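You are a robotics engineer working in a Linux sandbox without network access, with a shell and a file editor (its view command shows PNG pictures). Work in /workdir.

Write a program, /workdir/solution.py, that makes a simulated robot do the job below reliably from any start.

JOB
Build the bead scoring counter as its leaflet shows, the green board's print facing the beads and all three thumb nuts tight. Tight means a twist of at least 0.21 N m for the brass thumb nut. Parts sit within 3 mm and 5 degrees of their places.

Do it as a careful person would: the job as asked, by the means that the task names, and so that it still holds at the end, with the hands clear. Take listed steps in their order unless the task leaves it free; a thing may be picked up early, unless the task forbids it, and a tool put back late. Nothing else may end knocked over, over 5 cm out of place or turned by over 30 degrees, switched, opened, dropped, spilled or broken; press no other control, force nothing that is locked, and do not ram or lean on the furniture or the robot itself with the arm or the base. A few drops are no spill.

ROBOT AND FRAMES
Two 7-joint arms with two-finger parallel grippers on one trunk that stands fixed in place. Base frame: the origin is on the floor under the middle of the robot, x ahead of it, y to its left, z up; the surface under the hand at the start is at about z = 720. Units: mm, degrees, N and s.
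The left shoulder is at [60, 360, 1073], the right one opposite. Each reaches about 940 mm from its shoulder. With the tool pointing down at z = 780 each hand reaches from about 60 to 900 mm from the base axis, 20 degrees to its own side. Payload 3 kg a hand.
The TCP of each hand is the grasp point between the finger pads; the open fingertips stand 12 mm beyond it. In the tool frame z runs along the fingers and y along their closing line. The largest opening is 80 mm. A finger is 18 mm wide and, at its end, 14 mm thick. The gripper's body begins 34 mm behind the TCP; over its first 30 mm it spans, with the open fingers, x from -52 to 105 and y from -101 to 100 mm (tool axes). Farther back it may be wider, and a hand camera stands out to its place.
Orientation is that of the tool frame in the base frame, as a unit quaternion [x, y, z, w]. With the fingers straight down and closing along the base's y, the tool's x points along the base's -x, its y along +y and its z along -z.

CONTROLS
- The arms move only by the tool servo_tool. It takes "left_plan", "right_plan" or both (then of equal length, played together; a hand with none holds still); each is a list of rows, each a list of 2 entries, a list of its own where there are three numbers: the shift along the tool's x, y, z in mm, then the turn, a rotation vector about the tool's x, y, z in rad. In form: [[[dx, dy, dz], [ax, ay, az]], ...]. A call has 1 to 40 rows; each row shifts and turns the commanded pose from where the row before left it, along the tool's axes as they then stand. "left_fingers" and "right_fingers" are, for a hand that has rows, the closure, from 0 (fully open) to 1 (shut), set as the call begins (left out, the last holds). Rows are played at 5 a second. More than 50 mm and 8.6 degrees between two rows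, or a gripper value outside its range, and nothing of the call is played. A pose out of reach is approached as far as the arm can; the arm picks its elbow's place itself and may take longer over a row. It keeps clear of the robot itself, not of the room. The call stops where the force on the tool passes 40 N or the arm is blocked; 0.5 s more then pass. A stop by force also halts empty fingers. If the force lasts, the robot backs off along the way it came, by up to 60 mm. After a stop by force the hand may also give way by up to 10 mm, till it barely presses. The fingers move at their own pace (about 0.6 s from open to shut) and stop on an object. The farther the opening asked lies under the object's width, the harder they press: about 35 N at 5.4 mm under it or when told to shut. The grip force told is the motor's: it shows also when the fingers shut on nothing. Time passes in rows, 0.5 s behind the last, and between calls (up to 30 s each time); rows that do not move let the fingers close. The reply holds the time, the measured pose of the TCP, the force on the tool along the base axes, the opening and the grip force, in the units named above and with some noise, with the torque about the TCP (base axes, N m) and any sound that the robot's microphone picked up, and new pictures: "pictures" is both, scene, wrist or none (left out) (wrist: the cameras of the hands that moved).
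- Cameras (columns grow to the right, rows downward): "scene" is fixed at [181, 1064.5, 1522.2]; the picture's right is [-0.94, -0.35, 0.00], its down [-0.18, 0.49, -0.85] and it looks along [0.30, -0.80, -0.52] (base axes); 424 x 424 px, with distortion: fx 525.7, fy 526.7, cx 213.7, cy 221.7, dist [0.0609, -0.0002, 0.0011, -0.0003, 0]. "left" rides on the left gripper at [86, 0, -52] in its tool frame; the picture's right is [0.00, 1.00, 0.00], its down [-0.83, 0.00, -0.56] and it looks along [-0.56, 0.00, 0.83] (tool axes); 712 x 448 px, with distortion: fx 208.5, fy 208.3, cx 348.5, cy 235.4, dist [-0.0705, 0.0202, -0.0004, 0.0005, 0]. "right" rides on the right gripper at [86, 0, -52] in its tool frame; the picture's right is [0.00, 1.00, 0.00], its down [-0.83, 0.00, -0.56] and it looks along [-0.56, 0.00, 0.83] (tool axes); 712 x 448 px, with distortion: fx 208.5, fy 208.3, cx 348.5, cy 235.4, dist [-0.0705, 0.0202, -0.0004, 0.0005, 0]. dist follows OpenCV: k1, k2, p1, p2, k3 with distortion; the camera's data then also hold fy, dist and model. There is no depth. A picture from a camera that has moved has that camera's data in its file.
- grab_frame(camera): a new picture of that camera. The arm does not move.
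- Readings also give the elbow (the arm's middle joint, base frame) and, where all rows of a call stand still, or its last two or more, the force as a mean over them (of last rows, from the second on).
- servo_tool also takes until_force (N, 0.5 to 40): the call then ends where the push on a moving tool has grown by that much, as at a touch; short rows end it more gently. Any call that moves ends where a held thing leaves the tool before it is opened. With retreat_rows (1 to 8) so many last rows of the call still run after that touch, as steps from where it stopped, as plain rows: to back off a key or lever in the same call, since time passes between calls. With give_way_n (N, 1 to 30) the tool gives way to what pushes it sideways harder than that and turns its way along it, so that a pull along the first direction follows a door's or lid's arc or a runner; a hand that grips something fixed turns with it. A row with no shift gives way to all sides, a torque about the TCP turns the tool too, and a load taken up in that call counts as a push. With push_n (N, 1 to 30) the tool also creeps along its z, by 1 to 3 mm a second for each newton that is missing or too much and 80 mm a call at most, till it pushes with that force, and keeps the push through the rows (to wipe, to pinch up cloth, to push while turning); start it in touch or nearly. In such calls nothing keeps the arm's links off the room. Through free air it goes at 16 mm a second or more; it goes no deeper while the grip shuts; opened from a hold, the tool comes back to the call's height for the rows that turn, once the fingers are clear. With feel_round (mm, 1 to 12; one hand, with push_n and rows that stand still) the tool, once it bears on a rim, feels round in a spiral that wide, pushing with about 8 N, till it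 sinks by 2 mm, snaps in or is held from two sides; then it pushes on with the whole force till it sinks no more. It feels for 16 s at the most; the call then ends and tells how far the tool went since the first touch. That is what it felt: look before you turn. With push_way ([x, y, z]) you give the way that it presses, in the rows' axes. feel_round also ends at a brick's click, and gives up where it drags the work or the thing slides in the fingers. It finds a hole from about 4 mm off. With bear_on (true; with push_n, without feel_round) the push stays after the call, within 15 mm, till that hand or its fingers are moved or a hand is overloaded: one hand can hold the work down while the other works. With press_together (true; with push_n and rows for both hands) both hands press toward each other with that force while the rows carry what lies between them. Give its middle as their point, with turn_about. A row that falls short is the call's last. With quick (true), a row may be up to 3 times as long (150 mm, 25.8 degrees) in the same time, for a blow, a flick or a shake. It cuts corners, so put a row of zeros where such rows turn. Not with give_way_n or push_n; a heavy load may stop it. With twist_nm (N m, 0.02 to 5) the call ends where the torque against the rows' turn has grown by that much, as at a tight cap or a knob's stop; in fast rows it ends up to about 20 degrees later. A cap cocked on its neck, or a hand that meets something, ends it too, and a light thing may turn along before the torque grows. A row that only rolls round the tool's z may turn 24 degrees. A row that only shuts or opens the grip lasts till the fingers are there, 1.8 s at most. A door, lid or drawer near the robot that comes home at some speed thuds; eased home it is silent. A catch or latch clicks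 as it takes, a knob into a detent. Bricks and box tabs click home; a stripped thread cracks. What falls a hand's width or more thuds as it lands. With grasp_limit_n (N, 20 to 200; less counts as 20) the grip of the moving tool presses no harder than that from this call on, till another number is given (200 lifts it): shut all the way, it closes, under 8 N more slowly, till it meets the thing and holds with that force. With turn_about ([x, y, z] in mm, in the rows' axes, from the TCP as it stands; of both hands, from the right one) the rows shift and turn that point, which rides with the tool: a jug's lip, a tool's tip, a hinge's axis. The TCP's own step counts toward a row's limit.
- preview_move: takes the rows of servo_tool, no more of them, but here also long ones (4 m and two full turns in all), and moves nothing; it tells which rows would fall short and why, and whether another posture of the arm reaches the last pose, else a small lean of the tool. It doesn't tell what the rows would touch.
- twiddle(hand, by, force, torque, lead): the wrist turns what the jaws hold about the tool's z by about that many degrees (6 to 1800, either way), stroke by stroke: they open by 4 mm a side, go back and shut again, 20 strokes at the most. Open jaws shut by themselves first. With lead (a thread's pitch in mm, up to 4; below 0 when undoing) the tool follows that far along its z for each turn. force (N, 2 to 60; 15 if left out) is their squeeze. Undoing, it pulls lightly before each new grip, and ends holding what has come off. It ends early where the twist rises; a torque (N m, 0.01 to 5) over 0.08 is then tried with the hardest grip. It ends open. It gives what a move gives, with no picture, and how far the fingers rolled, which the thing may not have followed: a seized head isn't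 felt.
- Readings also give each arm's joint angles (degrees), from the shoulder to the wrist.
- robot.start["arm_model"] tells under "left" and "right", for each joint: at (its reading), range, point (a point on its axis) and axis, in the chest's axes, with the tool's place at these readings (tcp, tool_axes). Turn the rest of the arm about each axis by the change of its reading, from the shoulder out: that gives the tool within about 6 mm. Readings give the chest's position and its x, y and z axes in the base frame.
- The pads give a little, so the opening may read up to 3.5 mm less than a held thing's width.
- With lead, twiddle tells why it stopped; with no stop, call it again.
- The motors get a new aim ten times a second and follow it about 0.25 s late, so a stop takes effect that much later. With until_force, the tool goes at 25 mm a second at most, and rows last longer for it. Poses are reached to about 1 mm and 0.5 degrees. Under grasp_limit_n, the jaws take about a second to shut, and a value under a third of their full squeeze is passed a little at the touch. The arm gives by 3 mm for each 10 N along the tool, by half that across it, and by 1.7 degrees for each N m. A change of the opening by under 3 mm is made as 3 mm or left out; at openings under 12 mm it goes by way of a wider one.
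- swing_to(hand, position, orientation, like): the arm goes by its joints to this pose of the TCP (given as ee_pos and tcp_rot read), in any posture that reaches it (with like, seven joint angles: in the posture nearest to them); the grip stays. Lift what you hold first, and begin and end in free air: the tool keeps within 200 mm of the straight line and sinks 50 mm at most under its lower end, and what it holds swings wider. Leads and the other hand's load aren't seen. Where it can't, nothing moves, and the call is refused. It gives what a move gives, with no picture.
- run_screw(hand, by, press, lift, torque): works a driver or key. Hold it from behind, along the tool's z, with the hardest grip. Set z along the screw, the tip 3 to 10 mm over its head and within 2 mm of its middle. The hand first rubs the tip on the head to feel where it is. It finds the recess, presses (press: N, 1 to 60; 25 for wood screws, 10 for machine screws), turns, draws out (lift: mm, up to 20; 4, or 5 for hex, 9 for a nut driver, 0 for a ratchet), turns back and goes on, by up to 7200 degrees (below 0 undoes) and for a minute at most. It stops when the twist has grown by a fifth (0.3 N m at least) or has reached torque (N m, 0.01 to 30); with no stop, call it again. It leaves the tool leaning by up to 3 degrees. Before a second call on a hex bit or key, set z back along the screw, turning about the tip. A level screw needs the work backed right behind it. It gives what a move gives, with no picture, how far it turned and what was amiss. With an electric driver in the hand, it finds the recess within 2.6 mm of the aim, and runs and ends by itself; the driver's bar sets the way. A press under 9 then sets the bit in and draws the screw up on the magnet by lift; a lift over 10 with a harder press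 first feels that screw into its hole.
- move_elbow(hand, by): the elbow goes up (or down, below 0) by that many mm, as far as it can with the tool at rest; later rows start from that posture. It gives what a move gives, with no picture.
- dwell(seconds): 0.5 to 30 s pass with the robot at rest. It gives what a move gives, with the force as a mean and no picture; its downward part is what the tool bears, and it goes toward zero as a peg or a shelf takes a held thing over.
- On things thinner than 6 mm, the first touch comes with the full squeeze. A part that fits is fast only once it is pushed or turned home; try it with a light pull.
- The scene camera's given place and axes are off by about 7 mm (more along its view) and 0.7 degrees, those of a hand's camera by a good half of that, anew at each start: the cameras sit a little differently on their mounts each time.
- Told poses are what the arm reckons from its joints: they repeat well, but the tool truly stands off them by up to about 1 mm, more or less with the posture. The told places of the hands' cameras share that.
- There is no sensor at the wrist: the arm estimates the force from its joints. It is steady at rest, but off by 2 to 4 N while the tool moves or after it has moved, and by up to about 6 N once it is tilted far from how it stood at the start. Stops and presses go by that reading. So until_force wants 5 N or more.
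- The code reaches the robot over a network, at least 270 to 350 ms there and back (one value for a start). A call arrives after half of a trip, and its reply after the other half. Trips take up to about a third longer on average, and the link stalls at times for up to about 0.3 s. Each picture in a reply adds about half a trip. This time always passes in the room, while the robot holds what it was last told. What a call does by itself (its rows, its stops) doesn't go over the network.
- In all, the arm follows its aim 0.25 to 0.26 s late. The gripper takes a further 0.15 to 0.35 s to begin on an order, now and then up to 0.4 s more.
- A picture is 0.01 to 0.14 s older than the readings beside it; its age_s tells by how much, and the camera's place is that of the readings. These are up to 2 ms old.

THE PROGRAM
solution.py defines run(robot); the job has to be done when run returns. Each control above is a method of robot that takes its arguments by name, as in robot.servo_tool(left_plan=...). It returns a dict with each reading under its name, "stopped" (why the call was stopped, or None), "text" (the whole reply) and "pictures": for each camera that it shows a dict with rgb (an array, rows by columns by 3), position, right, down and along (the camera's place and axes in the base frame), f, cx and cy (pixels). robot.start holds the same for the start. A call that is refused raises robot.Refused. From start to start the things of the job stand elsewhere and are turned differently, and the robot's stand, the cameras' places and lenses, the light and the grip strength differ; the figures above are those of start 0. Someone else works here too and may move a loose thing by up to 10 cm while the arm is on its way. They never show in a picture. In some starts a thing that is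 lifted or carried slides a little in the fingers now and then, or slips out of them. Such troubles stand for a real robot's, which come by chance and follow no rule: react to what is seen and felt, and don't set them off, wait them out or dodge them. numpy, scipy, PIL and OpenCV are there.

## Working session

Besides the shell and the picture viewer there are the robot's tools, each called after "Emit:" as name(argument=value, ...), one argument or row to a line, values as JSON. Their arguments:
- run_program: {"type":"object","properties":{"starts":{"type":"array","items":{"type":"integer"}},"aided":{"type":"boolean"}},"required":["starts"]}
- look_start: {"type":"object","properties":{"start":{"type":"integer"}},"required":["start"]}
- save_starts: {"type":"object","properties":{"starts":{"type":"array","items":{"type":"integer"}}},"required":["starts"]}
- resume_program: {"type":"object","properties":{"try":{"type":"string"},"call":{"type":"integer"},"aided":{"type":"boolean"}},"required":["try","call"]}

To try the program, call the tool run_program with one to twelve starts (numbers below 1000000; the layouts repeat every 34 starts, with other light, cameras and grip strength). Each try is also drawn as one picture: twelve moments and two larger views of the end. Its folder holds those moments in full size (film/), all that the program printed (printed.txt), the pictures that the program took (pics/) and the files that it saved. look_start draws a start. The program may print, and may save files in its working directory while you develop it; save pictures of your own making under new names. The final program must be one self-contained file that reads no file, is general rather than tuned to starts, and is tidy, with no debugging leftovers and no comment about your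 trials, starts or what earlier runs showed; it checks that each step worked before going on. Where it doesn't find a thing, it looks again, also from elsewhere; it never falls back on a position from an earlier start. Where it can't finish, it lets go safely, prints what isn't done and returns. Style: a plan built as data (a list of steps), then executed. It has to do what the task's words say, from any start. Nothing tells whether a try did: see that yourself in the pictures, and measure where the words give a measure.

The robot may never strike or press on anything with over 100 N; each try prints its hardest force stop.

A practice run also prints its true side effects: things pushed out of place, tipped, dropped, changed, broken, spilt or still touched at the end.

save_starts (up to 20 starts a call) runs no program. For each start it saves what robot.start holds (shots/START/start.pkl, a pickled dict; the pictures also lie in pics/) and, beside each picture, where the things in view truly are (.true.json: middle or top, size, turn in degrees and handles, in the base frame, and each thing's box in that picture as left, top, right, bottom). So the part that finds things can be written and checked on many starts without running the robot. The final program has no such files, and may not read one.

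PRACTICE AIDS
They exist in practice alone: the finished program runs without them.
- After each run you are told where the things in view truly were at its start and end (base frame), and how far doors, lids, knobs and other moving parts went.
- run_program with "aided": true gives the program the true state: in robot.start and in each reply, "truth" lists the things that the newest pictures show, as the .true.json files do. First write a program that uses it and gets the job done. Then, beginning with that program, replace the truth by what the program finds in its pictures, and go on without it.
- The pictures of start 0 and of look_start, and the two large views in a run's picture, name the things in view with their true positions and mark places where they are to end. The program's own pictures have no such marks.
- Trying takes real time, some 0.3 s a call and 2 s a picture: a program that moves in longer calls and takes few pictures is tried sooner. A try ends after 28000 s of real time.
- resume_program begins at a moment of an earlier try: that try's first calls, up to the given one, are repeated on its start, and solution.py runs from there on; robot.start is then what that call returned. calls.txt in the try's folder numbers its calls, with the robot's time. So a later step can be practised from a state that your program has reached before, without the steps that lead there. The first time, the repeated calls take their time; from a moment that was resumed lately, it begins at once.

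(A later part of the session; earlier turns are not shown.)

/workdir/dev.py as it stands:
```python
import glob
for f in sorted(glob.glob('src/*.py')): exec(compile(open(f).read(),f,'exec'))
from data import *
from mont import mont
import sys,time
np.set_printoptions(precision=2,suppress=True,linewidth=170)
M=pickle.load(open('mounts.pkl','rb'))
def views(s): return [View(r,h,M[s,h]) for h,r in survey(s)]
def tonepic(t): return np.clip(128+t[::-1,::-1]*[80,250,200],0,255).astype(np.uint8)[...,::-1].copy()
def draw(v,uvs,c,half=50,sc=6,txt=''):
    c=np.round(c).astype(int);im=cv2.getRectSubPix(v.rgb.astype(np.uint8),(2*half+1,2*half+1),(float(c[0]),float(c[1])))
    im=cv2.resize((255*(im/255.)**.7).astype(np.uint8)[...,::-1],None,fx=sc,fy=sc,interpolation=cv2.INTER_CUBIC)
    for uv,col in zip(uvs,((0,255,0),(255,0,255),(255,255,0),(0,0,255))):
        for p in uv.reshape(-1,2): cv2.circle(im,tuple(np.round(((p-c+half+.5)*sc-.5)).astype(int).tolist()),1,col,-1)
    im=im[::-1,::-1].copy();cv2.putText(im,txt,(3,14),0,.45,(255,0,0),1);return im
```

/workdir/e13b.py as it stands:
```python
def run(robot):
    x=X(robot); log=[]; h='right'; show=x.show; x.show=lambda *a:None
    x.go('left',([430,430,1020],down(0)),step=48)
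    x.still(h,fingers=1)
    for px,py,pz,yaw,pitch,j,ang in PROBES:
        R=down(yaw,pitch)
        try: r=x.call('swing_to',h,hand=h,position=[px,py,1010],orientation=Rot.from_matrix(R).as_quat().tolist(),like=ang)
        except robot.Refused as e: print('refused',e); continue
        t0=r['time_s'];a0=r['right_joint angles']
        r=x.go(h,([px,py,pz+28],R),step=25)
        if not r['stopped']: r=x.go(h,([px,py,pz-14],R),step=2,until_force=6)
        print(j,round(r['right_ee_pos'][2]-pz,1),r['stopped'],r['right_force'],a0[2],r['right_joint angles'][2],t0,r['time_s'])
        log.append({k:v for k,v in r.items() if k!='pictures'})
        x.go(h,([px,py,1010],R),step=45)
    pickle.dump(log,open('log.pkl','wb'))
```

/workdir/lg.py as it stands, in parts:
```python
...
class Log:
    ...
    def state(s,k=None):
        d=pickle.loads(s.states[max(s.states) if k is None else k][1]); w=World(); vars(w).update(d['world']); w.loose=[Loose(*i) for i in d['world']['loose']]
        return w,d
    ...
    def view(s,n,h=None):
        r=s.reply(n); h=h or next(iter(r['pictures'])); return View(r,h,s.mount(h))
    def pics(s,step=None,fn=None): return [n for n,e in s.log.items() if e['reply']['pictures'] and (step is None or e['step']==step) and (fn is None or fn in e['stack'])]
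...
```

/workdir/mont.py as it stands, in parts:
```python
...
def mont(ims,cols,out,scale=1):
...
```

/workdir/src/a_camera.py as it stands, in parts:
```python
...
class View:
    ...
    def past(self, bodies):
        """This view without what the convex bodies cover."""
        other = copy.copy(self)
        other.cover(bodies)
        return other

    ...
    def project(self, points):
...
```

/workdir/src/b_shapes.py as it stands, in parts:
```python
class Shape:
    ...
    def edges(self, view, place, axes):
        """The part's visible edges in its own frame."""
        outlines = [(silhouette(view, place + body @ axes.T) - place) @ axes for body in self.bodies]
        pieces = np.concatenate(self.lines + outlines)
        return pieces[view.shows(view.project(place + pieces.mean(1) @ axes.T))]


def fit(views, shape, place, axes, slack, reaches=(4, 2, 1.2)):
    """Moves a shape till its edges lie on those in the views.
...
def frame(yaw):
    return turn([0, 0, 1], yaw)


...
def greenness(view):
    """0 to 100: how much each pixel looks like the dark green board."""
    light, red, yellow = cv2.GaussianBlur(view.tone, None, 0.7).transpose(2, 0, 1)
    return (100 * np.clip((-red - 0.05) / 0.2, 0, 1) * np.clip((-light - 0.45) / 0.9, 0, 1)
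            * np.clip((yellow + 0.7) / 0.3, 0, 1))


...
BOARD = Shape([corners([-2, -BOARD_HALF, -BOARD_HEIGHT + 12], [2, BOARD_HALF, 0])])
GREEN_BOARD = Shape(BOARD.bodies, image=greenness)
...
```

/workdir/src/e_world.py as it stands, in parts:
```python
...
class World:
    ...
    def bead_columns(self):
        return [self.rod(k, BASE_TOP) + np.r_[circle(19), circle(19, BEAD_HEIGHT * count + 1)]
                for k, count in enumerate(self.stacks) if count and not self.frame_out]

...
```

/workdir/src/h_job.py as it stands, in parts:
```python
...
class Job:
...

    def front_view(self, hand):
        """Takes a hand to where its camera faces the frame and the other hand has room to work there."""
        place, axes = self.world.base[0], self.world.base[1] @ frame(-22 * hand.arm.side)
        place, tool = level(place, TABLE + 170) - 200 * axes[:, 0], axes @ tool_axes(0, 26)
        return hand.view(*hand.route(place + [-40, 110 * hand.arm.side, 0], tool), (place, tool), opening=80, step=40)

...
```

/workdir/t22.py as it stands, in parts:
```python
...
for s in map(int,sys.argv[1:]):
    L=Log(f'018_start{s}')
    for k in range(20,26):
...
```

```bash
cd /workdir && cat > t20.py <<'EOF'
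from lg import *
ims=[]
for s in (0,1,2,4,5):
    L=Log(f'018_start{s}');W,_=L.state(18);P=L.pics(18);n=L.pics(18,'front_view')[0];v=L.view(n).past(W.bead_columns())
    r=L.log[n]['reply'];tcp=np.array(r['right_ee_pos']);g=[m for m,e in L.log.items() if e['step']==18 and 'grip' in e['stack']][0];gz=L.log[g]['reply']['right_ee_pos'][2]
    exp=(tcp+[0,-31*np.sign(tcp[1]-W.base[0][1]),883-gz],frame(0));slack=[.3,6,4,4,.15,0]
    a=fit([v],GREEN_BOARD,*exp,slack,(12,8,4,2));b=fit([v],BOARD,*a[:2],slack,(3,2,1.2));c=fit([v],BOARD,*exp,slack,(6,4,2,1.2))
    print(s,'grip',gz,L.log[g]['reply']['right_gripper_force'],len(P),[(np.round(x[0]-exp[0],1)[1:].tolist(),round(np.degrees(Rotation.from_matrix(x[1]).as_rotvec()[0]),1),round(x[2],2)) for x in (a,b,c)])
    e=[v.project(p[0]+BOARD.edges(v,*p[:2]).mean(1)@p[1].T) for p in (exp,b)]
    ims.append(draw(v,e,e[0].mean(0),70,2.6));v.rgb=np.dstack([greenness(v)*2.5]*3);ims.append(draw(v,[],e[0].mean(0),70,2.6))
mont(ims[::2]+ims[1::2],5,'v/b.png')
EOF
python t20.py | sed 's/np.float64//g'
```

```text
0 grip 880.9 35.0 5 [([-2.0, -1.2], (-0.2), 0.38), ([-1.3, -0.1], (0.1), 0.67), ([-1.3, -0.1], (0.1), 0.68)]
1 grip 883.1 41.7 7 [([-2.3, -1.0], (0.2), 0.55), ([-1.2, 0.4], (0.4), 0.65), ([-1.1, 0.4], (0.4), 0.65)]
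2 grip 880.9 40.3 43 [([0.4, -0.1], (0.0), 0.3), ([1.5, -0.1], (0.1), 0.62), ([1.5, 0.0], (0.1), 0.65)]
4 grip 882.9 43.2 7 [([-2.6, -0.8], (0.3), 0.44), ([-1.4, 0.3], (0.3), 0.67), ([-1.4, 0.3], (0.3), 0.67)]
5 grip 881.6 28.3 5 [([0.8, -0.7], (0.2), 0.46), ([1.6, -0.1], (0.3), 0.64), ([1.6, -0.1], (0.3), 0.64)]
```

View /workdir/v/b.png

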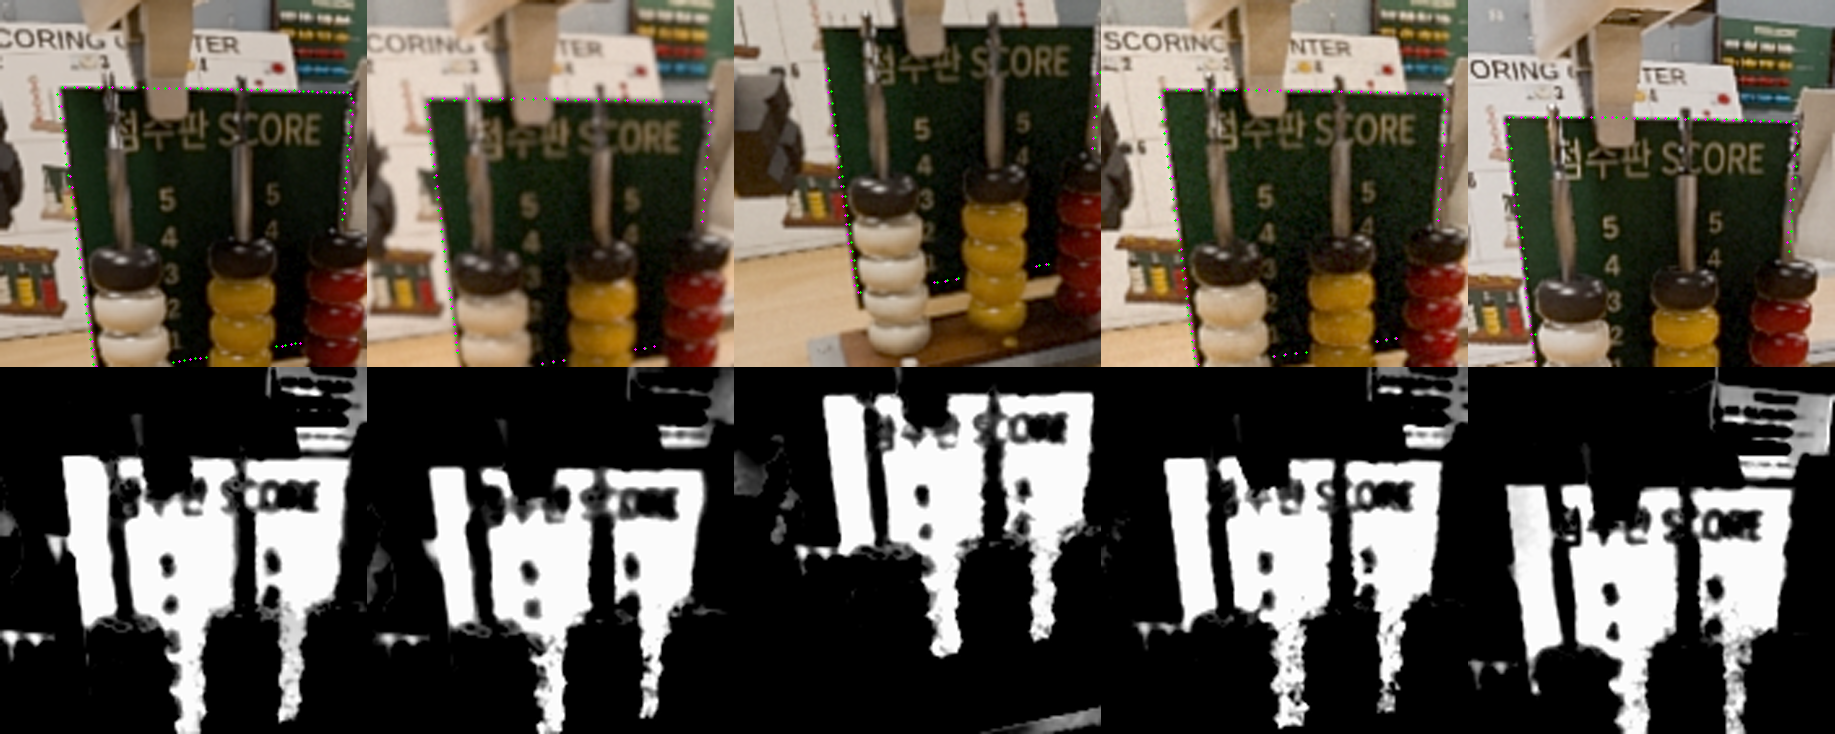

